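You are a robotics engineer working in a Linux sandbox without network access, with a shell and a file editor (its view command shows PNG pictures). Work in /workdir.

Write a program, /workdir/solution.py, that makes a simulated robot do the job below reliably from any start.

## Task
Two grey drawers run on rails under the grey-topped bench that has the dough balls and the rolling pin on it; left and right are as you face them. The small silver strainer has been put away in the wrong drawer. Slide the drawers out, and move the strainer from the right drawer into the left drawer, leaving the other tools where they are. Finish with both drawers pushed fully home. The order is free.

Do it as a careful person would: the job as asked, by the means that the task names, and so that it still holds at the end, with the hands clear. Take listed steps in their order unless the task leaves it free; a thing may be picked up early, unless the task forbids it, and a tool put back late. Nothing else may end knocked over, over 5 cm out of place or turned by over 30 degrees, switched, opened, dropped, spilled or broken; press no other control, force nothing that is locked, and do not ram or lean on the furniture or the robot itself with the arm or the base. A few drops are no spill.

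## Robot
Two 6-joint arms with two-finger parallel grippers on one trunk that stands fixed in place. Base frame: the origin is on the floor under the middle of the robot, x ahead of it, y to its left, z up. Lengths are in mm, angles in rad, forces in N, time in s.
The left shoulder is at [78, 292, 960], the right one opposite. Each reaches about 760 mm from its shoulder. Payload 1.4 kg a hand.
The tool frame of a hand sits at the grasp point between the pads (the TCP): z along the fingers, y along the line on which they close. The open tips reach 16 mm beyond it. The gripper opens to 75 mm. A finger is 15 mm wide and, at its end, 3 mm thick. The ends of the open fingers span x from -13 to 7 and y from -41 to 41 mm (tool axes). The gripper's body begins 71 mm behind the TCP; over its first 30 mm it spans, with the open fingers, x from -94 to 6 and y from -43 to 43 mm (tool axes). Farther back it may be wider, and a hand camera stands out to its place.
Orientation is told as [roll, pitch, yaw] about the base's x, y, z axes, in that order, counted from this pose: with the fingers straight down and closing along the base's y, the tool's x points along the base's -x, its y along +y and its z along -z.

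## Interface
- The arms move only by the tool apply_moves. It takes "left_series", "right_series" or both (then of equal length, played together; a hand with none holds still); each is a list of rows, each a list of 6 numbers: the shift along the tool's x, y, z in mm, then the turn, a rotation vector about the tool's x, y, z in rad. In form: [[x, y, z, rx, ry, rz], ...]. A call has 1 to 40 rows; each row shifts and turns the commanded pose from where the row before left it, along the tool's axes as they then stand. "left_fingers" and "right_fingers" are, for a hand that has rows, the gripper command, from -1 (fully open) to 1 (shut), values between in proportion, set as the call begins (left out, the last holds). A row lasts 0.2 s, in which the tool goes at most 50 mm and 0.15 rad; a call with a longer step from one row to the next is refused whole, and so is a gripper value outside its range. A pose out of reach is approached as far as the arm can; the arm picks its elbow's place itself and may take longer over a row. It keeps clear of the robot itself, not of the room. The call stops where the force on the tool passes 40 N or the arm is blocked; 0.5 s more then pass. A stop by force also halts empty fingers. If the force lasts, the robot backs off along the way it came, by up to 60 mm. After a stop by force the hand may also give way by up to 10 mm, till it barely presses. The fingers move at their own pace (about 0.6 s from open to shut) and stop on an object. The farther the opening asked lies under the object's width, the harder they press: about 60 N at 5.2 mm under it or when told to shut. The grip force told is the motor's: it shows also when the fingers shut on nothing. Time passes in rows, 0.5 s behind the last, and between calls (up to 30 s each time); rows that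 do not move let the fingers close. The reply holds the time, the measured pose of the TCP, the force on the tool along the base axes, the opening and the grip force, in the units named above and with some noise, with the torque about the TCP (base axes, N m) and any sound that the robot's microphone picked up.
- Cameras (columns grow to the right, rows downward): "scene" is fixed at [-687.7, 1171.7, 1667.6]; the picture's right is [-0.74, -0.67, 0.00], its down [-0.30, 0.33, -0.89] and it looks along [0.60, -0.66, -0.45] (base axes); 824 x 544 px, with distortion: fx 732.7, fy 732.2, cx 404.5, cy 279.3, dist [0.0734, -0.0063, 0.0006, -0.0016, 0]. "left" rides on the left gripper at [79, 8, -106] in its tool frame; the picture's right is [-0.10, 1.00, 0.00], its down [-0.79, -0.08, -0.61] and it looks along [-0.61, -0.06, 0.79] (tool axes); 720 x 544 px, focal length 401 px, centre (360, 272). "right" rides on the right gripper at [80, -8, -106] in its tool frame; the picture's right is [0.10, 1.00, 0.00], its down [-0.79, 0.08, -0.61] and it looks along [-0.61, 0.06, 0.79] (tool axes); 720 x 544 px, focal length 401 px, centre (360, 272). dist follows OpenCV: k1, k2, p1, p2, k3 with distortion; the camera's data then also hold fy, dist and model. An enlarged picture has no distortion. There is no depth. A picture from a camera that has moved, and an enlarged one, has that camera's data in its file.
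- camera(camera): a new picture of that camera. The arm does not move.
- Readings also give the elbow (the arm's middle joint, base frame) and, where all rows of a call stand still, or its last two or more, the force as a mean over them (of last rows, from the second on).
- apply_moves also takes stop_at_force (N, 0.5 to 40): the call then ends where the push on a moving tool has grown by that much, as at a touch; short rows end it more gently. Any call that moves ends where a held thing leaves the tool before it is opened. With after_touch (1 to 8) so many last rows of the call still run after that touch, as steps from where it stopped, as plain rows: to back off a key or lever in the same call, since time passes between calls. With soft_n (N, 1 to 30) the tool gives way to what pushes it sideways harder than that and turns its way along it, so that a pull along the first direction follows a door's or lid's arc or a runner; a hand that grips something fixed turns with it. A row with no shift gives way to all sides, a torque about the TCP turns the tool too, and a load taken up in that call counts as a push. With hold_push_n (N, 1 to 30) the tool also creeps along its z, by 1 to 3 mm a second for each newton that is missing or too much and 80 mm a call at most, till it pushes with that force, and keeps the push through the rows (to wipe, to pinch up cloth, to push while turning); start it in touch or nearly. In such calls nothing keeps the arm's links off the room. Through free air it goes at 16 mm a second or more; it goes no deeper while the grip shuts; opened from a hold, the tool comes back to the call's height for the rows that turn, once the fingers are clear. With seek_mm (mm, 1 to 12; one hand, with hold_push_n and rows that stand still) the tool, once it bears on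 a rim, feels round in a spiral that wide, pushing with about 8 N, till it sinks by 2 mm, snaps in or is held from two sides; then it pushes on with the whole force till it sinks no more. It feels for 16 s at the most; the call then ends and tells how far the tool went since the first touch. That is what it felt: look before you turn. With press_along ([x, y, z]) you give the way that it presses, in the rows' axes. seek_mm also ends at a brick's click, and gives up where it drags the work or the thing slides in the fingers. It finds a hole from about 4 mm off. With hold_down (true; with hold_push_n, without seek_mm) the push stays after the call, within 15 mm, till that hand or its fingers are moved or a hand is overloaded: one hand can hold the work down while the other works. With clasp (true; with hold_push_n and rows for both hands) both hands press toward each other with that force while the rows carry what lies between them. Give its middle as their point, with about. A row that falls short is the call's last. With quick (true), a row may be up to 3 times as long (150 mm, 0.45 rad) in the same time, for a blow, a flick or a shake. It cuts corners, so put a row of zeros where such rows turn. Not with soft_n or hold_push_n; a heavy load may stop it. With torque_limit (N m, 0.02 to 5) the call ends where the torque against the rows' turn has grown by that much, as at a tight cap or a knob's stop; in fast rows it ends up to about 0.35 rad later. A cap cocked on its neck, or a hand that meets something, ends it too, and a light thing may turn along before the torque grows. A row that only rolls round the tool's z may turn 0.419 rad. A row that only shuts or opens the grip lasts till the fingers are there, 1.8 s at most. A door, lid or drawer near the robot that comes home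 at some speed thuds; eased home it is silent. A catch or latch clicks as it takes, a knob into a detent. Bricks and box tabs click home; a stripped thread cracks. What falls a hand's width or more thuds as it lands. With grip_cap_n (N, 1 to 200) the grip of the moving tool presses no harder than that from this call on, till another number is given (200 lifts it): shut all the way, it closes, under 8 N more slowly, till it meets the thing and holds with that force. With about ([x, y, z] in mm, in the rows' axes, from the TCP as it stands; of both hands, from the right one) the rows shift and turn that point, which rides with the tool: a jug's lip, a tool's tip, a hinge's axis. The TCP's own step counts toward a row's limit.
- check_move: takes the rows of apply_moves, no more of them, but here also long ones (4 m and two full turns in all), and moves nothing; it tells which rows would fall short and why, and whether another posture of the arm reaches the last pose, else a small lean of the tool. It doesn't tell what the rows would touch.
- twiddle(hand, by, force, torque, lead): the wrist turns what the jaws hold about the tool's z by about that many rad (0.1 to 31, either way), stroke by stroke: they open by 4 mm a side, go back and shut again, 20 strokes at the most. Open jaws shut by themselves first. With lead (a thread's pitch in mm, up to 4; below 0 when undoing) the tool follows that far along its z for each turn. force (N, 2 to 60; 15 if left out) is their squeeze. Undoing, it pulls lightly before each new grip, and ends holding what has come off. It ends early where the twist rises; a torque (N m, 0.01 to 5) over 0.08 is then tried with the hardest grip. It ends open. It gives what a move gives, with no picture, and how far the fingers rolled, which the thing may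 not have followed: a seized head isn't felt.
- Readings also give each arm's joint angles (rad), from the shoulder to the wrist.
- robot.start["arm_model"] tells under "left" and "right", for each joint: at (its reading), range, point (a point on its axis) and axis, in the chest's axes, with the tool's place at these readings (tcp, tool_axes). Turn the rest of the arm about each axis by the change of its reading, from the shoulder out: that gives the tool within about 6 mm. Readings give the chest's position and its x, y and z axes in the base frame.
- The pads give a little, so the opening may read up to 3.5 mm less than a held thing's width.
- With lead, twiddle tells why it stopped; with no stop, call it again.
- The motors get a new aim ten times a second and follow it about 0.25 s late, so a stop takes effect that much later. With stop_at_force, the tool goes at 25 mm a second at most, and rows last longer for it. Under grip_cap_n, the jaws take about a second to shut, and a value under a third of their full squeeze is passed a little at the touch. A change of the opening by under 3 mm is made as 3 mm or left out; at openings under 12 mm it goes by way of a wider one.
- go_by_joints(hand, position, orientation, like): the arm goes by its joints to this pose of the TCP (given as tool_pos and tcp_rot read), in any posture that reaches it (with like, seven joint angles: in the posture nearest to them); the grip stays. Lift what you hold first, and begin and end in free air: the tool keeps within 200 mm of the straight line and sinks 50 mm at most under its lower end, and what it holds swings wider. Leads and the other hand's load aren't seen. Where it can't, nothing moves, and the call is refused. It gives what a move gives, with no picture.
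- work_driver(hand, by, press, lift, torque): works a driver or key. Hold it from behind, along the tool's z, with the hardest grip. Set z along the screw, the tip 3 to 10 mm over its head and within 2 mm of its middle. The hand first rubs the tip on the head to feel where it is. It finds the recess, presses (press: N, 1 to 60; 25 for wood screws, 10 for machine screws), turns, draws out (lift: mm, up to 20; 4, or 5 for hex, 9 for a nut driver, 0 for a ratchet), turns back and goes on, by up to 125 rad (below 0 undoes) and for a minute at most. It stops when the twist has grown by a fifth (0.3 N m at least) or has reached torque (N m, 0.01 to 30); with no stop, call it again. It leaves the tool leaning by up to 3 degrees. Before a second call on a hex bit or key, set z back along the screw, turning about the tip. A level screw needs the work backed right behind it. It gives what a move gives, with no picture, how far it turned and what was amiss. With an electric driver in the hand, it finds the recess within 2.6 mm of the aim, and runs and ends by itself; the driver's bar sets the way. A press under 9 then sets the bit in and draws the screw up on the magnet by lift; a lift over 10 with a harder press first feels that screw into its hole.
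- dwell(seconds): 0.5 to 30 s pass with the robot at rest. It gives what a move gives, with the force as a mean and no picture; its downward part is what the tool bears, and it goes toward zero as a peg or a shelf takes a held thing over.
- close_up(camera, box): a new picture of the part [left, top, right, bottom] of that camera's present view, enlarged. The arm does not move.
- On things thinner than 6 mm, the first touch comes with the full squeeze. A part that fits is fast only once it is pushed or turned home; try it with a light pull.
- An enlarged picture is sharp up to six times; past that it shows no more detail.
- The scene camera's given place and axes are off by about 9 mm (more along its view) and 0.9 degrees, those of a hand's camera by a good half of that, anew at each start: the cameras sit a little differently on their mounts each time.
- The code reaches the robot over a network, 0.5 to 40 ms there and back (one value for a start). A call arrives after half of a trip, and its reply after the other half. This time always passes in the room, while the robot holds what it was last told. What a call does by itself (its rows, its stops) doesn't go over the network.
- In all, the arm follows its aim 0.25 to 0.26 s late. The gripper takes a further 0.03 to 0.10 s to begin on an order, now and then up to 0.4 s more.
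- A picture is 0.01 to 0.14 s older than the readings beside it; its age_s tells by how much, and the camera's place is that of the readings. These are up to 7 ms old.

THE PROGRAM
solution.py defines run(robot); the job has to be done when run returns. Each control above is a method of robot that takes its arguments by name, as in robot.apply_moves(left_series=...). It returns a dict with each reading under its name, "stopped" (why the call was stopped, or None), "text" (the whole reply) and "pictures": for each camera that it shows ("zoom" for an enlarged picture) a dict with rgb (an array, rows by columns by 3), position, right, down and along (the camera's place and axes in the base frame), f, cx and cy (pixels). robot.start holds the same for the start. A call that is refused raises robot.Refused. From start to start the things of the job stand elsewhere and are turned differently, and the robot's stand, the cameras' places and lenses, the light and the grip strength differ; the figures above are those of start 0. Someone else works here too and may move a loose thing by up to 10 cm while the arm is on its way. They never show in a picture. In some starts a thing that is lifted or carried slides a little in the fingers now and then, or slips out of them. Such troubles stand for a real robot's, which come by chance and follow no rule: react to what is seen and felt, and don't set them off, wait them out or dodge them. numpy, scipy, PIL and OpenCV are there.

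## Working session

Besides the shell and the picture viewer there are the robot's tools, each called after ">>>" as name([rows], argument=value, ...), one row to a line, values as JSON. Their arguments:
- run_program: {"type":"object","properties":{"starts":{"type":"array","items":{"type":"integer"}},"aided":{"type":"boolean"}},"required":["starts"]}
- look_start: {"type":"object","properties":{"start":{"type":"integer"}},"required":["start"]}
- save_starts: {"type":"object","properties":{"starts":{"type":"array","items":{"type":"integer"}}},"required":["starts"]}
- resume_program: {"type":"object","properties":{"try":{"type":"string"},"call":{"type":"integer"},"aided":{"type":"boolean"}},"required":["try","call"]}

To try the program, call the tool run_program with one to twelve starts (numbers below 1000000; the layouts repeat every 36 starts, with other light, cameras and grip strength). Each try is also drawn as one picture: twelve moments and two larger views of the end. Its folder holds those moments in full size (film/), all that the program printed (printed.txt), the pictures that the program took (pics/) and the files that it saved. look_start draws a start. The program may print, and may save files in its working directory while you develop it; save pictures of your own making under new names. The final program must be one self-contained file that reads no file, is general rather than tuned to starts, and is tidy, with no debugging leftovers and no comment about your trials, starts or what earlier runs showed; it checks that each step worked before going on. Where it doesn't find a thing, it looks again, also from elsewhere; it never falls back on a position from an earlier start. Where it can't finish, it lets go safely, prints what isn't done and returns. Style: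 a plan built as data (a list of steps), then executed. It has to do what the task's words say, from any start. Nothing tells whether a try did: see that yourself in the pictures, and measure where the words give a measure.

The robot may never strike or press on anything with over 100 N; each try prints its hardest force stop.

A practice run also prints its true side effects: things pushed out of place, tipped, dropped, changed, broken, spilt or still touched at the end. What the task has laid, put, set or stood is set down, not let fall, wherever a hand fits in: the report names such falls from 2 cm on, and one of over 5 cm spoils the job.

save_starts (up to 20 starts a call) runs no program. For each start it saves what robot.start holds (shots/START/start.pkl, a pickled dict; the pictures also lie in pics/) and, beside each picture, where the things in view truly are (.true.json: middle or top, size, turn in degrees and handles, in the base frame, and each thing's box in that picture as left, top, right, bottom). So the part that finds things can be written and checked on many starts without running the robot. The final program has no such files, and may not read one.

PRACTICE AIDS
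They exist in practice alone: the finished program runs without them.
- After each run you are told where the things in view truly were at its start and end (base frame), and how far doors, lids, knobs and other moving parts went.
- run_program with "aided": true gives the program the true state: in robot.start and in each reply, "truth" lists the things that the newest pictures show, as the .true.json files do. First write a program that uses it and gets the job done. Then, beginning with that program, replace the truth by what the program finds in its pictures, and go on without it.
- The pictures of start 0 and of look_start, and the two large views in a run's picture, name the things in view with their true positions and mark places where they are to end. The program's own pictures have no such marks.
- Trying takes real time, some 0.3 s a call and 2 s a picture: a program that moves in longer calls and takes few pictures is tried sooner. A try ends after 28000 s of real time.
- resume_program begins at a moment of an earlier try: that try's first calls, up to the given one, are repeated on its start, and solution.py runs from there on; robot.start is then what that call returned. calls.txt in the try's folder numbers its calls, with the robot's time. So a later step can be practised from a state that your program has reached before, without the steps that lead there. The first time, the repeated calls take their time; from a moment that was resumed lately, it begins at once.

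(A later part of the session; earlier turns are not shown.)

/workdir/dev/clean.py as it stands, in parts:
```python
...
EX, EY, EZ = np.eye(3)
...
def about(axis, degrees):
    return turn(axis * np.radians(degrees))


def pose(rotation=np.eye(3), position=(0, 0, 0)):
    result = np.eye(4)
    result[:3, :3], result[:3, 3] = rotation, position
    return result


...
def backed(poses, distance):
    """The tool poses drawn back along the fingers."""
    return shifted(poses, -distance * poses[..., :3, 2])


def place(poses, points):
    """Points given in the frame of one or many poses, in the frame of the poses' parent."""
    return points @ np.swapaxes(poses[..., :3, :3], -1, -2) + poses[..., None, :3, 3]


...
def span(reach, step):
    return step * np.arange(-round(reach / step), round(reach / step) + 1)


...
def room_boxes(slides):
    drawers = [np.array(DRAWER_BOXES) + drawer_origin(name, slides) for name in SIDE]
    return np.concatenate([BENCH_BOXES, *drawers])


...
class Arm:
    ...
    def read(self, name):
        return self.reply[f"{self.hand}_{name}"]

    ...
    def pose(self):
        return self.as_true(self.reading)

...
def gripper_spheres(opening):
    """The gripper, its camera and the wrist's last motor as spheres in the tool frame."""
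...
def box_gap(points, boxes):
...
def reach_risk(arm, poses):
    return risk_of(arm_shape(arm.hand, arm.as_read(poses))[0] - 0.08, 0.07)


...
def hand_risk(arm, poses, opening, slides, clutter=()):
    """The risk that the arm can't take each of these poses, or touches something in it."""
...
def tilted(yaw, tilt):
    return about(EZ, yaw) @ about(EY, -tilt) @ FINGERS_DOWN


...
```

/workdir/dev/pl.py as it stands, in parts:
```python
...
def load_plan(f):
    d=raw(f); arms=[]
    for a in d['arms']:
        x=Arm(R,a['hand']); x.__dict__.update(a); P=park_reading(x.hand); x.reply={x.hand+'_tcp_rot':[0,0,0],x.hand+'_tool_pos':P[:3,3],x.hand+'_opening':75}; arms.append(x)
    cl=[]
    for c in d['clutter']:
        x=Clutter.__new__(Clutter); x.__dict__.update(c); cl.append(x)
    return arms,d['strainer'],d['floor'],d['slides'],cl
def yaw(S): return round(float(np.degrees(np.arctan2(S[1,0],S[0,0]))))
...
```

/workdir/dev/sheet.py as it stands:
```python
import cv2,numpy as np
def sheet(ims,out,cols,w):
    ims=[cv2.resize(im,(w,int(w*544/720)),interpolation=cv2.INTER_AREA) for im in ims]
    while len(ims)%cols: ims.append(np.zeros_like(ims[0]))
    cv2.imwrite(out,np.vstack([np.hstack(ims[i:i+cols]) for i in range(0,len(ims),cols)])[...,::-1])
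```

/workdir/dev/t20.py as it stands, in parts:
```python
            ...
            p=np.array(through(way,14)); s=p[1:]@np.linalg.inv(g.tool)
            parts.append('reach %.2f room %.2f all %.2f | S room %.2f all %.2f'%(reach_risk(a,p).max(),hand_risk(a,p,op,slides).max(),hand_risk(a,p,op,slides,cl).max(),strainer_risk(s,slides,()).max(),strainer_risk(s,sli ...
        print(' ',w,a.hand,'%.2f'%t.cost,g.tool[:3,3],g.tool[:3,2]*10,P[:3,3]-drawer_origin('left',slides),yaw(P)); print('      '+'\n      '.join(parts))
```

```bash
cd /workdir/dev; cat > t59.py <<'E'
exec(open('pl.py').read())
f=sorted(glob.glob('/workdir/runs/023_start1020/plan*.pkl'))[0]
arms,S,_,sl,cl=load_plan(f); print(S[:3,3],yaw(S),sl)
for arm in arms:
  for x in (-56,-74,-92,-110,-125):
    G=[(t,y,l) for t in range(-10,66,5) for y in (0,180) for l in span(24,8)]
    T=np.array([S@backed(pose(about(EX,l)@tilted(y,t),(x,0,0)),7) for t,y,l in G]); r=hand_risk(arm,T,37,sl,cl); i=np.argmin(r)
    print(arm.hand,x,G[i],'%.2f'%r[i],'reach %.2f'%reach_risk(arm,T[i:i+1])[0])
  x=-74
  for t in range(10,66,5):
    T=(S@backed(pose(tilted(0,t),(x,0,0)),7))[None]; sp=gripper_spheres(37); c=place(T,sp[:,:3])[0]; g=box_gap(c,room_boxes(sl))-sp[:,3]; k=np.argmin(g)
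    print('   tilt',t,'reach %.2f'%reach_risk(arm,T)[0],'gap %.1f'%g[k],sp[k],'total %.2f'%hand_risk(arm,T,37,sl,cl)[0])
E
python3 t59.py
```

```text
[  37.1 -162.4  729.9] 3 {'left': np.float64(255.8549797150681), 'right': np.float64(245.99168766551344)}
left -56 (25, 0, np.int64(0)) 1.40 reach 0.00
left -74 (15, 0, np.int64(-16)) 6.22 reach 0.00
left -92 (-10, 180, np.int64(24)) 13.56 reach 13.56
left -110 (35, 0, np.int64(16)) 8.14 reach 0.00
left -125 (20, 0, np.int64(0)) 3.28 reach 0.00
   tilt 10 reach 0.37 gap 1.4 [  87.    0. -126.   24.] total 43.83
   tilt 15 reach 0.04 gap -5.7 [  87.    0. -126.   24.] total 7.12
   tilt 20 reach 0.01 gap -11.8 [  87.    0. -126.   24.] total 15.80
   tilt 25 reach 0.00 gap -16.6 [  87.    0. -126.   24.] total 41.70
   tilt 30 reach 0.00 gap -20.4 [  87.    0. -126.   24.] total 88.19
   tilt 35 reach 0.00 gap -23.0 [  87.    0. -126.   24.] total 147.47
   tilt 40 reach 0.00 gap -24.3 [  87.    0. -126.   24.] total 148.51
   tilt 45 reach 0.00 gap -24.5 [  87.    0. -126.   24.] total 148.53
   tilt 50 reach 0.00 gap -24.5 [  87.    0. -126.   24.] total 148.57
   tilt 55 reach 0.01 gap -16.0 [  87.    0. -126.   24.] total 37.70
   tilt 60 reach 0.01 gap -28.2 [ -44.    0. -165.   36.] total 173.94
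   tilt 65 reach 0.02 gap -37.6 [ -44.    0. -165.   36.] total 296.94
right -56 (25, 0, np.int64(16)) 1.18 reach 0.00
right -74 (15, 0, np.int64(8)) 5.99 reach 0.00
right -92 (-10, 0, np.int64(-24)) 16.82 reach 16.82
right -110 (35, 0, np.int64(16)) 8.14 reach 0.00
right -125 (20, 0, np.int64(0)) 3.28 reach 0.00
   tilt 10 reach 0.00 gap 1.4 [  87.    0. -126.   24.] total 28.39
   tilt 15 reach 0.00 gap -5.7 [  87.    0. -126.   24.] total 6.68
   tilt 20 reach 0.00 gap -11.8 [  87.    0. -126.   24.] total 15.79
   tilt 25 reach 0.00 gap -16.6 [  87.    0. -126.   24.] total 41.70
   tilt 30 reach 0.00 gap -20.4 [  87.    0. -126.   24.] total 88.19
   tilt 35 reach 0.00 gap -23.0 [  87.    0. -126.   24.] total 147.47
   tilt 40 reach 0.00 gap -24.3 [  87.    0. -126.   24.] total 148.51
   tilt 45 reach 0.00 gap -24.5 [  87.    0. -126.   24.] total 148.54
   tilt 50 reach 0.00 gap -24.5 [  87.    0. -126.   24.] total 148.69
   tilt 55 reach 0.03 gap -16.0 [  87.    0. -126.   24.] total 39.21
   tilt 60 reach 0.30 gap -28.2 [ -44.    0. -165.   36.] total 165.63
   tilt 65 reach 3.38 gap -37.6 [ -44.    0. -165.   36.] total 173.08
```

```bash
cd /workdir/dev; ls; wc -l *.py | tail -80; cat 0_head.py a_base.py
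```

```text
0_head.py
a_base.py
b_view.py
ba.pkl
bak6
bak7
build.sh
c_bench.py
c_bench0.py
c_plan0.py
clean.py
clut.pkl
d_arm0.py
d_strainer.py
data.py
e1.py
e2.py
e3.py
e4.py
e_arm.py
e_arm_old.py
ed.py
explore_lib.py
f_plan.py
fin.py
g_job.py
g_job_old.py
keep_solution.py
kin.py
lastlook.py
mounts.pkl
o1.txt
o2.txt
obs.pkl
pl.py
psheet.py
rb.py
rs.py
sheet.py
show.py
t1.py
t10.py
t11.py
t12.py
t13.py
t14.py
t15.py
t16.py
t17.py
t18.py
t19.py
t2.py
t20.py
t21.py
t22.py
t23.py
t24.py
t25.py
t26.py
t27.py
t28.py
t29.py
t3.py
t30.py
t31.py
t32.py
t33.py
t34.py
t35.py
t36.py
t4.py
t40.py
t41.py
t42.py
t43.py
t44.py
t45.py
t46.py
t47.py
t48.py
t5.py
t50.py
t51.py
t52.py
t53.py
t54.py
t55.py
t56.py
t57.py
t58.py
t59.py
t6.py
t7.py
t8.py
t9.py
vis0.py
wv.py
z_debug.py
    29 e1.py
    17 e2.py
    11 e3.py
    46 e4.py
   128 e_arm.py
   126 e_arm_old.py
     2 ed.py
    31 explore_lib.py
   387 f_plan.py
    11 fin.py
   352 g_job.py
   204 g_job_old.py
  1197 keep_solution.py
    35 kin.py
    22 lastlook.py
    23 pl.py
    13 psheet.py
    19 rb.py
    15 rs.py
     5 sheet.py
     4 show.py
    14 t1.py
    21 t10.py
    70 t11.py
     6 t12.py
    19 t13.py
    17 t14.py
    48 t15.py
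    12 t16.py
    15 t17.py
    25 t18.py
    14 t19.py
    15 t2.py
    14 t20.py
     9 t21.py
     9 t22.py
    20 t23.py
    40 t24.py
    18 t25.py
    11 t26.py
     8 t27.py
    12 t28.py
    10 t29.py
    11 t3.py
    15 t30.py
    10 t31.py
    14 t32.py
    13 t33.py
    12 t34.py
    18 t35.py
    31 t36.py
    10 t4.py
    23 t40.py
    20 t41.py
    17 t42.py
    18 t43.py
    21 t44.py
    20 t45.py
    17 t46.py
    17 t47.py
    19 t48.py
    12 t5.py
    14 t50.py
    10 t51.py
    47 t52.py
    31 t53.py
    10 t54.py
     6 t55.py
    10 t56.py
    19 t57.py
    14 t58.py
    12 t59.py
    17 t6.py
    15 t7.py
    51 t8.py
    10 t9.py
    55 vis0.py
    10 wv.py
    77 z_debug.py
  6148 total
"""Moves the small strainer from the bench's right drawer into its left one, and shuts both.

The job is the list of steps in PLAN, at the end of this file. The hand cameras find the bench by
its straight edges, and the strainer by its rim, mesh and wire handle. Each picture of the bench
also corrects the pose that the arm reports. Strokes, grasps and the strainer's new place are
chosen by the reach and the room that they leave, and each step is checked by touch and by sight.
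"""

import itertools
import re
from collections.abc import Callable
from contextlib import suppress
from dataclasses import dataclass, replace
from functools import cache, cached_property

import cv2
import numpy as np
from scipy.ndimage import distance_transform_edt, label, map_coordinates
from scipy.spatial.transform import Rotation

# ---------------------------------------------------------------------------------------------
# Geometry. Poses are 4 x 4 matrices; lengths are in mm.
# ---------------------------------------------------------------------------------------------

EX, EY, EZ = np.eye(3)
FINGERS_DOWN = np.diag([-1.0, 1.0, -1.0])
STRIDE, CREEP = 30.0, 8.0  # mm a row, in the open and close to things


def turn(vector):
    return Rotation.from_rotvec(vector).as_matrix()


def turn_vector(rotation):
    return Rotation.from_matrix(rotation).as_rotvec()


def about(axis, degrees):
    return turn(axis * np.radians(degrees))


def pose(rotation=np.eye(3), position=(0, 0, 0)):
    result = np.eye(4)
    result[:3, :3], result[:3, 3] = rotation, position
    return result


def poses_of(rotations, positions):
    """Many poses, from rotations and positions whose shapes broadcast."""
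    shape = np.broadcast_shapes(rotations.shape[:-2], positions.shape[:-1])
    result = np.tile(np.eye(4), (*shape, 1, 1))
    result[..., :3, :3], result[..., :3, 3] = rotations, positions
    return result


def shifted(poses, shift):
    result = np.array(poses, float)
    result[..., :3, 3] += shift
    return result


def backed(poses, distance):
    """The tool poses drawn back along the fingers."""
    return shifted(poses, -distance * poses[..., :3, 2])


def place(poses, points):
    """Points given in the frame of one or many poses, in the frame of the poses' parent."""
    return points @ np.swapaxes(poses[..., :3, :3], -1, -2) + poses[..., None, :3, 3]


def unit(vectors):
    return vectors / np.maximum(np.linalg.norm(vectors, axis=-1, keepdims=True), 1e-9)


def grid(*axes):
    return np.stack(np.meshgrid(*axes, indexing="ij"), -1).reshape(-1, len(axes)).astype(float)


def span(reach, step):
    return step * np.arange(-round(reach / step), round(reach / step) + 1)


def between(start, end, step):
    """Evenly spaced poses after start, up to and including end."""
    shift = end[:3, 3] - start[:3, 3]
    twist = turn_vector(start[:3, :3].T @ end[:3, :3])
    count = int(np.ceil(max(np.linalg.norm(shift) / step, np.linalg.norm(twist) / 0.1, 1)))
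    return [pose(start[:3, :3] @ turn(twist * share), start[:3, 3] + shift * share)
            for share in np.arange(1, count + 1) / count]


def through(corners, step):
    """Evenly spaced poses from the first corner through all the others."""
    return [corners[0]] + [one for start, end in zip(corners, corners[1:])
                           if not np.allclose(start, end) for one in between(start, end, step)]


def fit_step(rates, misses, weights, doubt, gone=0.0):
    """The least-squares step that undoes the misses, each unknown being held to its guess."""
    weighted = rates * weights[:, None]
    return -np.linalg.solve(weighted.T @ weighted + np.diag(doubt ** -2.0),
                            weighted.T @ (misses * weights) + gone / doubt ** 2)
```

```bash
cd /workdir/dev; cat e_arm.py f_plan.py
```

```text
# ---------------------------------------------------------------------------------------------
# The arms
# ---------------------------------------------------------------------------------------------

OPEN = 75.0


class Trouble(Exception):
    """A step went otherwise than planned."""


class Arm:
    """Moves one hand, and keeps track of how its readings relate to the bench.

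    The hand's orientation is read some degrees wrong and its place a few mm, so the two are
    related to the bench separately, and anew with every picture.
    """

    def __init__(self, robot, hand):
        self.robot, self.hand, self.reply, self.aim = robot, hand, robot.start, None
        self.bench, self.bench_turn, self.offset = np.eye(4), np.eye(3), np.zeros(3)
        self.mount_error = np.zeros(3)
        self.offsets = [self.offset]  # all that the pictures of the bench have shown so far
        self.mishaps = []  # the poses in which something went wrong

    def read(self, name):
        return self.reply[f"{self.hand}_{name}"]

    @property
    def reading(self):
        rotation = Rotation.from_euler("xyz", self.read("tcp_rot")).as_matrix()
        return pose(rotation @ FINGERS_DOWN, self.read("tool_pos"))

    def as_read(self, poses):
        """What the readings say when the tool is in these poses of the bench frame."""
        positions = poses[..., :3, 3] @ self.bench[:3, :3].T + self.bench[:3, 3] + self.offset
        return poses_of(self.bench_turn @ poses[..., :3, :3], positions)

    def as_true(self, reading):
        position = (reading[:3, 3] - self.offset - self.bench[:3, 3]) @ self.bench[:3, :3]
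        return pose(self.bench_turn.T @ reading[:3, :3], position)

    @property
    def pose(self):
        return self.as_true(self.reading)

    def learn(self, reading, true):
        self.bench_turn = reading[:3, :3] @ true[:3, :3].T
        self.offset = reading[:3, 3] - (self.bench @ true)[:3, 3]

    def take_view(self):
        picture = self.robot.camera(camera=self.hand)["pictures"][self.hand]
        return view_of(picture, self.reading, self.read("opening"), self.mount_error)

    def take_aim(self):
        """Makes the present pose the commanded one: the arm is eased, and rows count from here."""
        self.aim = self.reading
        with suppress(self.robot.Refused):
            self.reply = self.robot.go_by_joints(
                hand=self.hand, position=self.read("tool_pos"), orientation=self.read("tcp_rot"),
                like=self.read("joint angles"))

    def command(self, aims):
        """Commands these poses in turn, as far as they are in reach. True if all are."""
        for first in range(0, len(aims), 40):
            chunk = np.array([self.aim, *aims[first:first + 40]])
            steps = np.linalg.inv(chunk[:-1]) @ chunk[1:]
            rows = np.c_[steps[:, :3, 3], turn_vector(steps[:, :3, :3])].tolist()
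            verdict = self.robot.check_move(**{f"{self.hand}_series": rows})["text"]
            short = re.search(r"fall short: rows? (\d+)", verdict)
            rows = rows[:int(short[1]) - 1] if short else rows
            if rows:
                self.run_rows(rows, chunk[len(rows)])
            if short:
                return False
        return True

    def run_rows(self, rows, aim, **options):
        self.reply = self.robot.apply_moves(**{f"{self.hand}_series": rows}, **options)
        self.aim = aim
        why = "it leant on something" if "leant on" in self.reply["text"] else self.reply["stopped"]
        if why:
            self.take_aim()
            raise Trouble(f"the {self.hand} arm was stopped: {why}")

    def set_fingers(self, opening, **options):
        """Returns the opening at which the fingers come to rest."""
        options[f"{self.hand}_fingers"] = 1 - 2 * opening / OPEN
        self.run_rows([[0] * 6] * 4, self.aim, **options)
        return self.read("opening")

    def go_as_read(self, readings, step=STRIDE):
        if not self.command(through([self.aim, *readings], step)):
            raise Trouble(f"the {self.hand} arm can't reach")

    def go(self, path, step=STRIDE):
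        """Moves through poses of the bench frame, by at most step in each row."""
        self.go_as_read(self.as_read(np.array(path)), step)

    def follow(self, path, step=12.0):
        """Moves through poses of the bench frame step by step, leading the aim by as much as the
        soft joints lag."""
        start = pose(self.aim[:3, :3], self.reading[:3, 3])
        lead = self.aim[:3, 3] - start[:3, 3]
        for wanted in through([start, *self.as_read(np.array(path))], step)[1:]:
            if not self.command(between(self.aim, shifted(wanted, lead), step / 2)):
                self.go_as_read([wanted], step / 2)
            lead = np.clip(lead + 0.6 * (wanted[:3, 3] - self.reading[:3, 3]), -20, 20)

    def drag(self, way, distance, to_stop):
        """Drags what the hand holds along a way of the bench frame; if there is a stop at that
        distance, slowly up to it. Tells whether the thing came to a stop."""
        way, start = self.bench[:3, :3] @ way, self.reading[:3, 3]
        gone, stalls, stopped = 0.0, 0, False
        while gone < distance + (25 if to_stop else -3) and not stopped:
            rest = distance - gone
            stroke, step = (rest - 20, 10) if rest > 30 else (3, 0.5) if to_stop else (rest, 3)
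            if not self.command(between(self.aim, shifted(self.aim, stroke * way), step)):
                break
            gain = (self.reading[:3, 3] - start) @ way - gone
            gone += gain
            force = np.linalg.norm(self.read("wrist_force"))
            taut = gone > 15 or force > 27 or (self.aim - self.reading)[:3, 3] @ way > 45
            stalls = stalls + 1 if taut and gain < 0.4 * stroke else 0
            stopped = stalls >= (2 if not to_stop else 1 if force > 29 else 3)
        self.take_aim()
        return stopped

# ---------------------------------------------------------------------------------------------
# Planning. A pose's risk is near zero where there is reach and room to spare, and about one
# where either runs out.
# ---------------------------------------------------------------------------------------------

PLATFORM = np.array([(-80, -430, 800), (160, 430, 865)])
PARKED_LEFT_ARM = np.array([(0, 330, 980), (340, 520, 1300)])


def gripper_spheres(opening):
    """The gripper, its camera and the wrist's last motor as spheres in the tool frame."""
    finger = np.array([(0, 1.5, 13, 3), (-4, 4, -2, 6), (-24, 4, -10, 6), (-2, 7, -22, 9),
                       (-45, 6, -30, 8), (-5, 11, -48, 13), (-45, 11, -52, 13), (-88, 10, -54, 12)])
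    finger[:, 1] += opening / 2
    body = [(x, y, -76, 19) for x in (-8, -44, -80) for y in (-32, 32)]
    wrist = [(-44, 0, z, 36) for z in (-105, -135, -165)]
    camera = [(87, 0, -126, 24), (30, 0, -126, 14)]
    return np.r_[finger, finger * (1, -1, 1, 1), body, wrist, camera]


def arm_shape(hand, readings):
    """For tool poses in the base frame: the least margin of any joint to its limit (rad, or
    100 mm of stretch), and the centres and radii of spheres round the wrist and forearm."""
    tool_x, tool_z = readings[..., :3, 0], readings[..., :3, 2]
    wrist = readings[..., :3, 3] - 166.2 * tool_z - 44.4 * tool_x
    base = np.array([60.0, 300 * SIDE[hand], 960])
    out = unit((wrist - base) * (1, 1, 0))
    pitch = np.arctan2((tool_z * out).sum(-1), tool_z[..., 2]) % (2 * np.pi)
    sine, cosine = np.sin(pitch)[..., None], np.cos(pitch)[..., None]
    wrist_axis, forearm_end = sine * EZ - cosine * out, wrist - 74 * (sine * out + cosine * EZ)
    upper, lower, shoulder = 264.0, 252.3, base + 20 * out
    line = forearm_end - shoulder
    stretch = np.linalg.norm(line, axis=-1)
    bend = np.arccos(np.clip((stretch ** 2 - upper ** 2 - lower ** 2) / (2 * upper * lower), -1, 1))
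    lean = (np.arctan2((line * out).sum(-1), line[..., 2])
            - np.arctan2(lower * np.sin(bend), upper + lower * np.cos(bend)))
    wrist_yaw = np.arcsin(np.clip((tool_z * np.cross(EZ, out)).sum(-1), -1, 1))
    wrist_roll = np.arccos(np.clip(-(tool_x * wrist_axis).sum(-1), -1, 1))
    margin = np.min([(upper + lower - stretch) / 100, 2.81 - bend, lean + 1.2,
                     1.53 - np.abs(pitch - lean - bend - 0.24), 1.3 - np.abs(wrist_yaw),
                     2.05 - wrist_roll], axis=0)
    elbow = shoulder + upper * (np.sin(lean)[..., None] * out + np.cos(lean)[..., None] * EZ)
    centres = np.stack([wrist + 68 * wrist_axis, forearm_end, 0.7 * forearm_end + 0.3 * elbow], -2)
    return margin, centres, np.array([50.0, 48.0, 45.0])


def box_gap(points, boxes):
    gap = np.inf
    for low, high in boxes:
        beyond = np.maximum(low - points, points - high)
        outside = np.linalg.norm(np.maximum(beyond, 0), axis=-1)
        gap = np.minimum(gap, outside + np.minimum(beyond.max(-1), 0))
    return gap


def risk_of(spare, scale):
    return np.exp(np.minimum(-spare / scale, 5))


def reach_risk(arm, poses):
    return risk_of(arm_shape(arm.hand, arm.as_read(poses))[0] - 0.08, 0.07)


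def mishap_risk(arm, poses):
    """Some risk for each earlier mishap in much the same pose."""
    scales = np.c_[np.full((4, 3), 0.5), np.full(4, 70.0)]
    return sum(0.5 * np.exp(-(((poses - mishap) / scales) ** 2).sum((-1, -2)))
               for mishap in arm.mishaps)


def clutter_risk(points, radii, clutter):
    gaps = [(things.gap(points) - radii).min(-1) for things in clutter]
    return 0.7 * risk_of(np.min(gaps, axis=0), 8) if gaps else 0.0


def hand_risk(arm, poses, opening, slides, clutter=()):
    """The risk that the arm can't take each of these poses, or touches something in it."""
    risk = reach_risk(arm, poses)
    near = risk < 10
    readings, spheres = arm.as_read(poses[near]), gripper_spheres(opening)
    _, arm_centres, arm_radii = arm_shape(arm.hand, readings)
    hand = place(poses[near], spheres[:, :3])
    centres = np.concatenate([hand, place(np.linalg.inv(arm.bench), arm_centres)], -2)
    other_arm = np.sort(PARKED_LEFT_ARM * (1, -SIDE[arm.hand], 1), axis=0)
    gap = np.minimum(box_gap(centres, room_boxes(slides)),
                     box_gap(place(arm.bench, centres), [PLATFORM, other_arm]))
    hand_gap, arm_gap = np.split(gap - np.r_[spheres[:, 3], arm_radii], [len(spheres)], -1)
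    risk[near] += (risk_of(hand_gap.min(-1) - 2, 5) + risk_of(arm_gap.min(-1) - 10, 5)
                   + clutter_risk(hand, spheres[:, 3], clutter))
    return risk + mishap_risk(arm, poses)


def strainer_risk(poses, slides, clutter):
    """The risk that the strainer touches anything but a drawer's floor in each of these poses."""
    centres, radii = place(poses, STRAINER_SPHERES[:, :3]), STRAINER_SPHERES[:, 3]
    walls = [box for box in room_boxes(slides) if box[1, 2] > FLOOR_Z]
    gap = (box_gap(centres, walls) - radii).min(-1)
    return risk_of(gap - 4, 6) + clutter_risk(centres, radii, clutter)


def brush_risk(poses, opening, strainer):
    """The risk that the empty hand touches the strainer in each of these poses."""
    spheres, outline = gripper_spheres(opening), place(strainer, np.r_[RIM[0], WIRES[0]])
    distances = np.linalg.norm(place(poses, spheres[:, :3])[..., None, :] - outline, axis=-1)
    return risk_of((distances.min(-1) - spheres[:, 3]).min(-1) - 4, 4)


def plan_travel(arm, goal, slides):
    """A way for the empty hand from where it is to a pose, the shortest of the safest."""
    start, opening = arm.pose, arm.read("opening")
    home = arm.as_true(home_reading(arm.hand))

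    def above(end):
        return [shifted(end, (-back, 0, max(height - end[2, 3], 0)))
                for back, height in grid((0, 50), (0, 870, 950))]

    routes = [[first, *middle, last, goal]
              for first in above(start) for last in above(goal) for middle in ([], [home])]

    def cost(route):
        poses = np.array(through([start, *route], 20))
        risks = hand_risk(arm, poses, opening, slides)
        wide = hand_risk(arm, shifted(poses, -12 * EZ), opening + 20, slides)
        return risks.max() + 0.02 * np.minimum(wide, 2).sum() + 0.003 * len(poses)
    return min(routes, key=cost)


def home_reading(hand, yaw=0.0, side=250.0):
    return pose(about(EZ, yaw) @ about(EY, -25) @ FINGERS_DOWN, (330, side * SIDE[hand], 980))


def park_reading(hand):
    return pose(FINGERS_DOWN, (270, 430 * SIDE[hand], 1030))


CAMERA_PLACE = (80, 0, -106)  # in the tool frame, roughly
SIGHT_ANGLE = np.radians(24)  # between the fingers and the line of sight that clears them


def plan_view(arm, eye, target, slides):
    """A tool pose in reach whose camera is near the eye and shows the target before the fingers.
    Returns its cost, too."""
    shifts, swings = grid(span(120, 30), span(180, 30), span(60, 30)), span(45, 15)
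    sight = unit(target - eye - shifts)[:, None]
    yaws = np.arctan2(sight[..., 1], np.maximum(sight[..., 0], 0.35)) + np.radians(swings)
    level = turn(yaws.reshape(-1, 1) * EZ).reshape(*yaws.shape, 3, 3)
    upward = unit(np.cross(sight, level[..., 1]))
    tool_z = np.cos(SIGHT_ANGLE) * sight - np.sin(SIGHT_ANGLE) * upward
    tool_y = unit(np.cross(level[..., 0], tool_z))
    rotations = np.stack([np.cross(tool_y, tool_z), tool_y, tool_z], -1)
    poses = poses_of(rotations, (eye + shifts)[:, None] - rotations @ CAMERA_PLACE)
    cost = np.linalg.norm(shifts, axis=-1)[:, None] / 300 + np.abs(swings) / 200
    cost = cost + 4 * hand_risk(arm, poses, OPEN + 30, slides) + (poses[..., 2, 3] < 900)
    best = np.unravel_index(np.argmin(cost), cost.shape)
    return cost[best], poses[best]


BAR_OPENING, BAR_APPROACH = 30.0, 60.0
BAR_GRIPS = grid((90, -90), range(0, 56, 5), range(-40, 41, 10))


def bar_grip(name, slides, grips):
    """The tool's poses on a drawer's handle, for grips given as yaw, tilt and lean in degrees."""
    rotations = Rotation.from_euler("zxy", grips[..., [0, 2, 1]] * (1, 1, -1), degrees=True)
    return poses_of(rotations.as_matrix() @ FINGERS_DOWN, drawer_origin(name, slides) + BAR_Z * EZ)


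def stroke_effort(arm, name, grip, pulling):
    """What a stroke costs, its risks apart. A steep hand bends far under a push, and a flat or
    outward-facing one sees little of the bench."""
    yaw, tilt, lean = grip
    steep = np.interp(tilt, (0, 15, 25), (0.1, 0.05, 0) if pulling else (0.8, 0.2, 0))
    flat = 0.015 * max(tilt - 45, 0)
    outward = 0.3 * (yaw * SIDE[arm.hand] > 0)
    return 0.3 + steep + flat + outward + abs(lean) / 150 + 0.2 * (arm.hand != name)


def plan_stroke(arms, name, goal, slides):
    """The first of the strokes that best slide a drawer toward its goal, as an arm, a grip and
    the slide it reaches; None if no stroke is worth making."""
    pulling, first = goal > 0, max(slides[name], 1.0)
    stations = np.linspace(first, goal, max(int(np.ceil(abs(goal - first) / 10)), 1) + 1)
    # The degrees by which the soft wrist tilts under the drawer's drag.
    give = np.interp(BAR_GRIPS[:, 1], (20, 35), (10, 5) if pulling else (-26, -16))[:, None] * EY
    holding, passing = [], []
    for slide in stations:
        moved = {**slides, name: slide}
        grips, bent = bar_grip(name, moved, BAR_GRIPS), bar_grip(name, moved, BAR_GRIPS + give)
        before = backed(grips, BAR_APPROACH)
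        holding.append(np.ravel([hand_risk(arm, bent, 12, {**slides, name: 0}) for arm in arms]))
        passing.append(np.ravel([np.maximum(hand_risk(arm, grips, 22, moved),
                                            hand_risk(arm, before, BAR_OPENING, moved))
                                 for arm in arms]))
    options = list(itertools.product(arms, BAR_GRIPS))
    efforts = [stroke_effort(arm, name, grip, pulling) for arm, grip in options]
    cost_from = np.abs(goal - stations) / 50 + (0 if pulling else 20) * (stations > 0)
    for start in reversed(range(len(stations) - 1)):
        risks = np.maximum(np.maximum.accumulate(holding[start:]), passing[start:])
        costs = (np.maximum(risks, passing[start]) + efforts + cost_from[start:, None])[1:]
        worthwhile = costs.min() < cost_from[start]
        cost_from[start] = min(costs.min(), cost_from[start])
    end, option = np.unravel_index(np.argmin(costs), costs.shape)
    return (*options[option], stations[end + 1]) if worthwhile else None


@dataclass
class Grasp:
    """The tool's pose in the strainer's frame, and how much this grasp is shunned."""
    tool: np.ndarray
    cost: float
    width: float  # of what the fingers shut on
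    play: float  # degrees by which the strainer may spin between them
    sink: float = 0.0  # how much deeper the hand goes if the drawer's floor lets it

    def holds(self, opening):
        return max(self.width - 25, 1) < opening < self.width + 12

    @property
    def opening(self):
        return min(self.width + 23, OPEN)

    @property
    def release(self):
        return min(self.width + 12, OPEN)


def tilted(yaw, tilt):
    return about(EZ, yaw) @ about(EY, -tilt) @ FINGERS_DOWN


def upright_grasps():
    """Pinches across the handle's wires, and pinches on the rim."""
    for x, yaw, tilt, lean in grid((-56, -74), (0, 180), range(-10, 56, 5), span(24, 8)):
        tool = backed(pose(about(EX, lean) @ tilted(yaw, tilt), (x, 0, 0)), 7)
        cost = abs(tilt - 15) / 500 + (lean / 35) ** 2 + 0.1 * (x < -60)
        yield Grasp(tool, cost, width=14, play=4, sink=6)
    angles = [angle * side for angle in range(50, 131, 20) for side in (1, -1)]
    for angle, yaw, tilt, lean in grid(angles, (90, -90), range(-15, 51, 13), (0, 12)):
        tool = backed(pose(about(EY, lean) @ tilted(yaw, tilt), (33, 0, 0)), 4)
        yield Grasp(pose(about(EZ, angle)) @ tool, 1.3 + abs(tilt - 10) / 300, width=4, play=15)


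def face_down_grasps():
    """Grips round the dome, and pinches across the wires with the fingertips on the floor."""
    for yaw, back, tilt in grid(span(60, 15), (0, 180), range(-10, 41, 10)):
        tool = backed(pose(tilted(yaw + back, tilt), (0, 0, 10)), 16)
        yield Grasp(OVERTURN @ tool, abs(tilt) / 100, width=62, play=10, sink=8)
    for x, yaw, tilt in grid((-56, -74), (0, 180), range(-10, 31, 5)):
        tool = backed(pose(tilted(yaw, tilt), (x, 0, 8)), 16)
        yield Grasp(OVERTURN @ tool, abs(tilt) / 50, width=14, play=4, sink=16)


CARRY_LIFT = 112.0
REGRASP_COST = 1.0


@dataclass
class Transfer:
    """How an arm takes the strainer elsewhere. Both ways lead from a drawer's floor upward."""
    cost: float
    arm: Arm
    grasp: Grasp
    way_out: list
    carry: list
    way_in: list

    @property
    def landing(self):
        return self.way_in[0] @ np.linalg.inv(self.grasp.tool)


def plan_way_up(arm, grasp, opening, strainer, slides, clutter):
    """The safest way to lift the strainer clear of its drawer, from under the bench if need be."""
    low, lift = strainer @ grasp.tool, CARRY_LIFT - min(max(hover(strainer).min(), 0), 50)
    ways = [[low, shifted(low, rise * EZ), shifted(low, (-back, 0, min(rise + 25, lift))),
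             shifted(low, (-back, 0, lift))]
            for rise in (45, 30, 15) for back in (0, 25, 50, 85, 130)]

    def risk(way):
        poses = np.array(through(way, 14))
        held = strainer_risk(poses[2:] @ np.linalg.inv(grasp.tool), slides, clutter)
        brush = brush_risk(np.array(through(way[1:], 7)), opening, strainer)
        detour = (way[0] - way[2])[:3, 3].sum() / 4000
        return (hand_risk(arm, poses, opening, slides, clutter).max() + held.max() / 2
                + brush.max() + detour)
    return min(((risk(way), way) for way in ways), key=lambda option: option[0])


def plan_carry(arm, grasp, start, end, slides):
    """The safer of the two ways to turn the hand while it crosses from one drawer to the other."""
    yaw = turn_vector(end[:3, :3] @ start[:3, :3].T)[2]
    middle = (start[:3, 3] + end[:3, 3]) / 2
    ways = [[pose(turn(angle / 2 * EZ) @ start[:3, :3], middle - back * EX), end]
            for angle in (yaw, yaw - 2 * np.pi * np.sign(yaw)) for back in (0, 60)]

    def risk(way):
        poses = np.array(through([start, *way], 25))
        held = strainer_risk(poses @ np.linalg.inv(grasp.tool), slides, ())
        return hand_risk(arm, poses, grasp.width, slides).max() + held.max() + len(poses) / 1000
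    return min(((risk(way), way) for way in ways), key=lambda option: option[0])


def resting_places(floor, rest, slides, clutter):
    """Diverse poses in which the strainer would lie on this floor with room round it."""
    yaws = turn(np.radians(np.arange(0, 360, 10))[:, None] * EZ)
    poses = (poses_of(yaws[None], floor[:, None]) @ rest).reshape(-1, 4, 4)
    ends = place(poses, np.array([(-141.0, 0, 0)]))[:, 0]
    aside = np.abs(ends[:, 1] - (floor[:, 1].max() + floor[:, 1].min()) / 2)
    poses = poses[(aside < INSIDE_HALF) & (ends[:, 0] > floor[:, 0].min() - 30)]
    bowl_risks = clutter_risk(poses[:, None, :3, 3] - 10 * EZ, 24, clutter)
    poses = poses[np.argsort(bowl_risks)[:len(poses) // 2]]
    order = np.argsort(strainer_risk(poses, slides, clutter))
    kinds = np.c_[poses[order, :2, 3] // 24, poses[order, :2, 0].round(2)]
    return poses[order[np.sort(np.unique(kinds, axis=0, return_index=True)[1])[:700]]]


class Landings:
    """The poses in which the strainer, level or a little tilted, touches down in some resting
    places. Each place may carry a cost for what is still to be done from there."""

    def __init__(self, rests, onward, slides, clutter):
        self.rests, self.slides, self.clutter = rests, slides, clutter
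        tilts = grid(span(20, 10), (0, 10), (0,))
        poses = rests[:, None] @ poses_of(turn(np.radians(tilts)), np.zeros(3))
        self.poses = shifted(poses, -hover(poses).min(-1)[..., None] * EZ)
        self.costs = np.reshape(onward, (-1, 1)) + (tilts ** 2).sum(-1) / 2500
        self.costs_with = cache(self.costs_with)

    def costs_with(self, play):
        """The cost of each pose if the strainer may have spun by so many degrees."""
        spun = [poses_of(about(EZ, spin) @ self.rests[:, :3, :3], self.rests[:, :3, 3])
                for spin in (-play, 0, play)]
        risks = [np.minimum(strainer_risk(poses, self.slides, self.clutter), 4) for poses in spun]
        return self.costs + np.average(risks, 0, (1, 2, 1))[:, None]

    def best(self, arm, grasp):
        """The two best poses for this grasp, each after its own cost and the hand's risk in it."""
        costs, tools = self.costs_with(grasp.play), self.poses @ grasp.tool
        rough = costs + reach_risk(arm, tools) + risk_of(0.45 - np.abs(tools[..., 2, 1]), 0.02)
        spots = np.argsort(rough.min(1))[:250]
        near = spots, rough[spots].argmin(1)
        risks = hand_risk(arm, tools[near], grasp.release, self.slides, self.clutter)
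        order = np.argsort(costs[near] + risks)[:2]
        return list(zip(costs[near][order], risks[order], self.poses[near][order]))


def plan_transfer(arms, strainer, grasps, landings):
    """The arm, grasp and landing that take the strainer there with the least risk."""
    room = landings.slides, landings.clutter
    tools = strainer @ np.array([grasp.tool for grasp in grasps])
    openings = np.array([grasp.opening for grasp in grasps])
    options = []
    for arm in arms:
        picks = np.array([grasp.cost for grasp in grasps])
        for opening in set(openings):
            picks[openings == opening] += hand_risk(arm, tools[openings == opening], opening, *room)
        for index in np.argsort(picks)[:min(260, (picks < picks.min() + 2.5).sum())]:
            options += [(picks[index] + cost + risk, arm, grasps[index], cost, landing)
                        for cost, risk, landing in landings.best(arm, grasps[index])]
    transfers = []
    for _, arm, grasp, cost, landing in sorted(options, key=lambda option: option[0])[:40]:
        out_risk, way_out = plan_way_up(arm, grasp, grasp.opening, strainer, *room)
        in_risk, way_in = plan_way_up(arm, grasp, grasp.release, landing, *room)
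        carry_risk, carry = plan_carry(arm, grasp, way_out[-1], way_in[-1], landings.slides)
        cost += grasp.cost + out_risk + in_risk + carry_risk / 2
        transfers.append(Transfer(cost, arm, grasp, way_out, carry, way_in))
    return min(transfers, key=lambda transfer: transfer.cost)


def plan_next_transfer(arms, strainer, slides, clutter, may_halt):
    """The transfer into the left drawer or, if that is safer, to a place in the right drawer from
    which the strainer can be taken with a better grasp."""
    upright = strainer[2, 2] > 0
    grasps = list(upright_grasps() if upright else face_down_grasps())
    rest = AT_REST if upright else FACE_DOWN
    left, right = [resting_places(things.floor_seen, rest, slides, clutter) for things in clutter]
    goals = Landings(left, 0.0, slides, clutter)
    direct = plan_transfer(arms, strainer, grasps, goals)
    if not may_halt or direct.cost < 2 * REGRASP_COST:
        return direct
    onward = [grasp.cost + hand_risk(arm, right @ grasp.tool, grasp.opening, slides, clutter)
              + sum(goals.best(arm, grasp)[0][:2])
              for arm in arms for grasp in grasps[::3] if grasp.cost < 0.5]
    halts = Landings(right, np.min(onward, 0) + REGRASP_COST, slides, clutter)
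    halting = plan_transfer(arms, strainer, grasps, halts)
    return halting if halting.cost < direct.cost else direct
```

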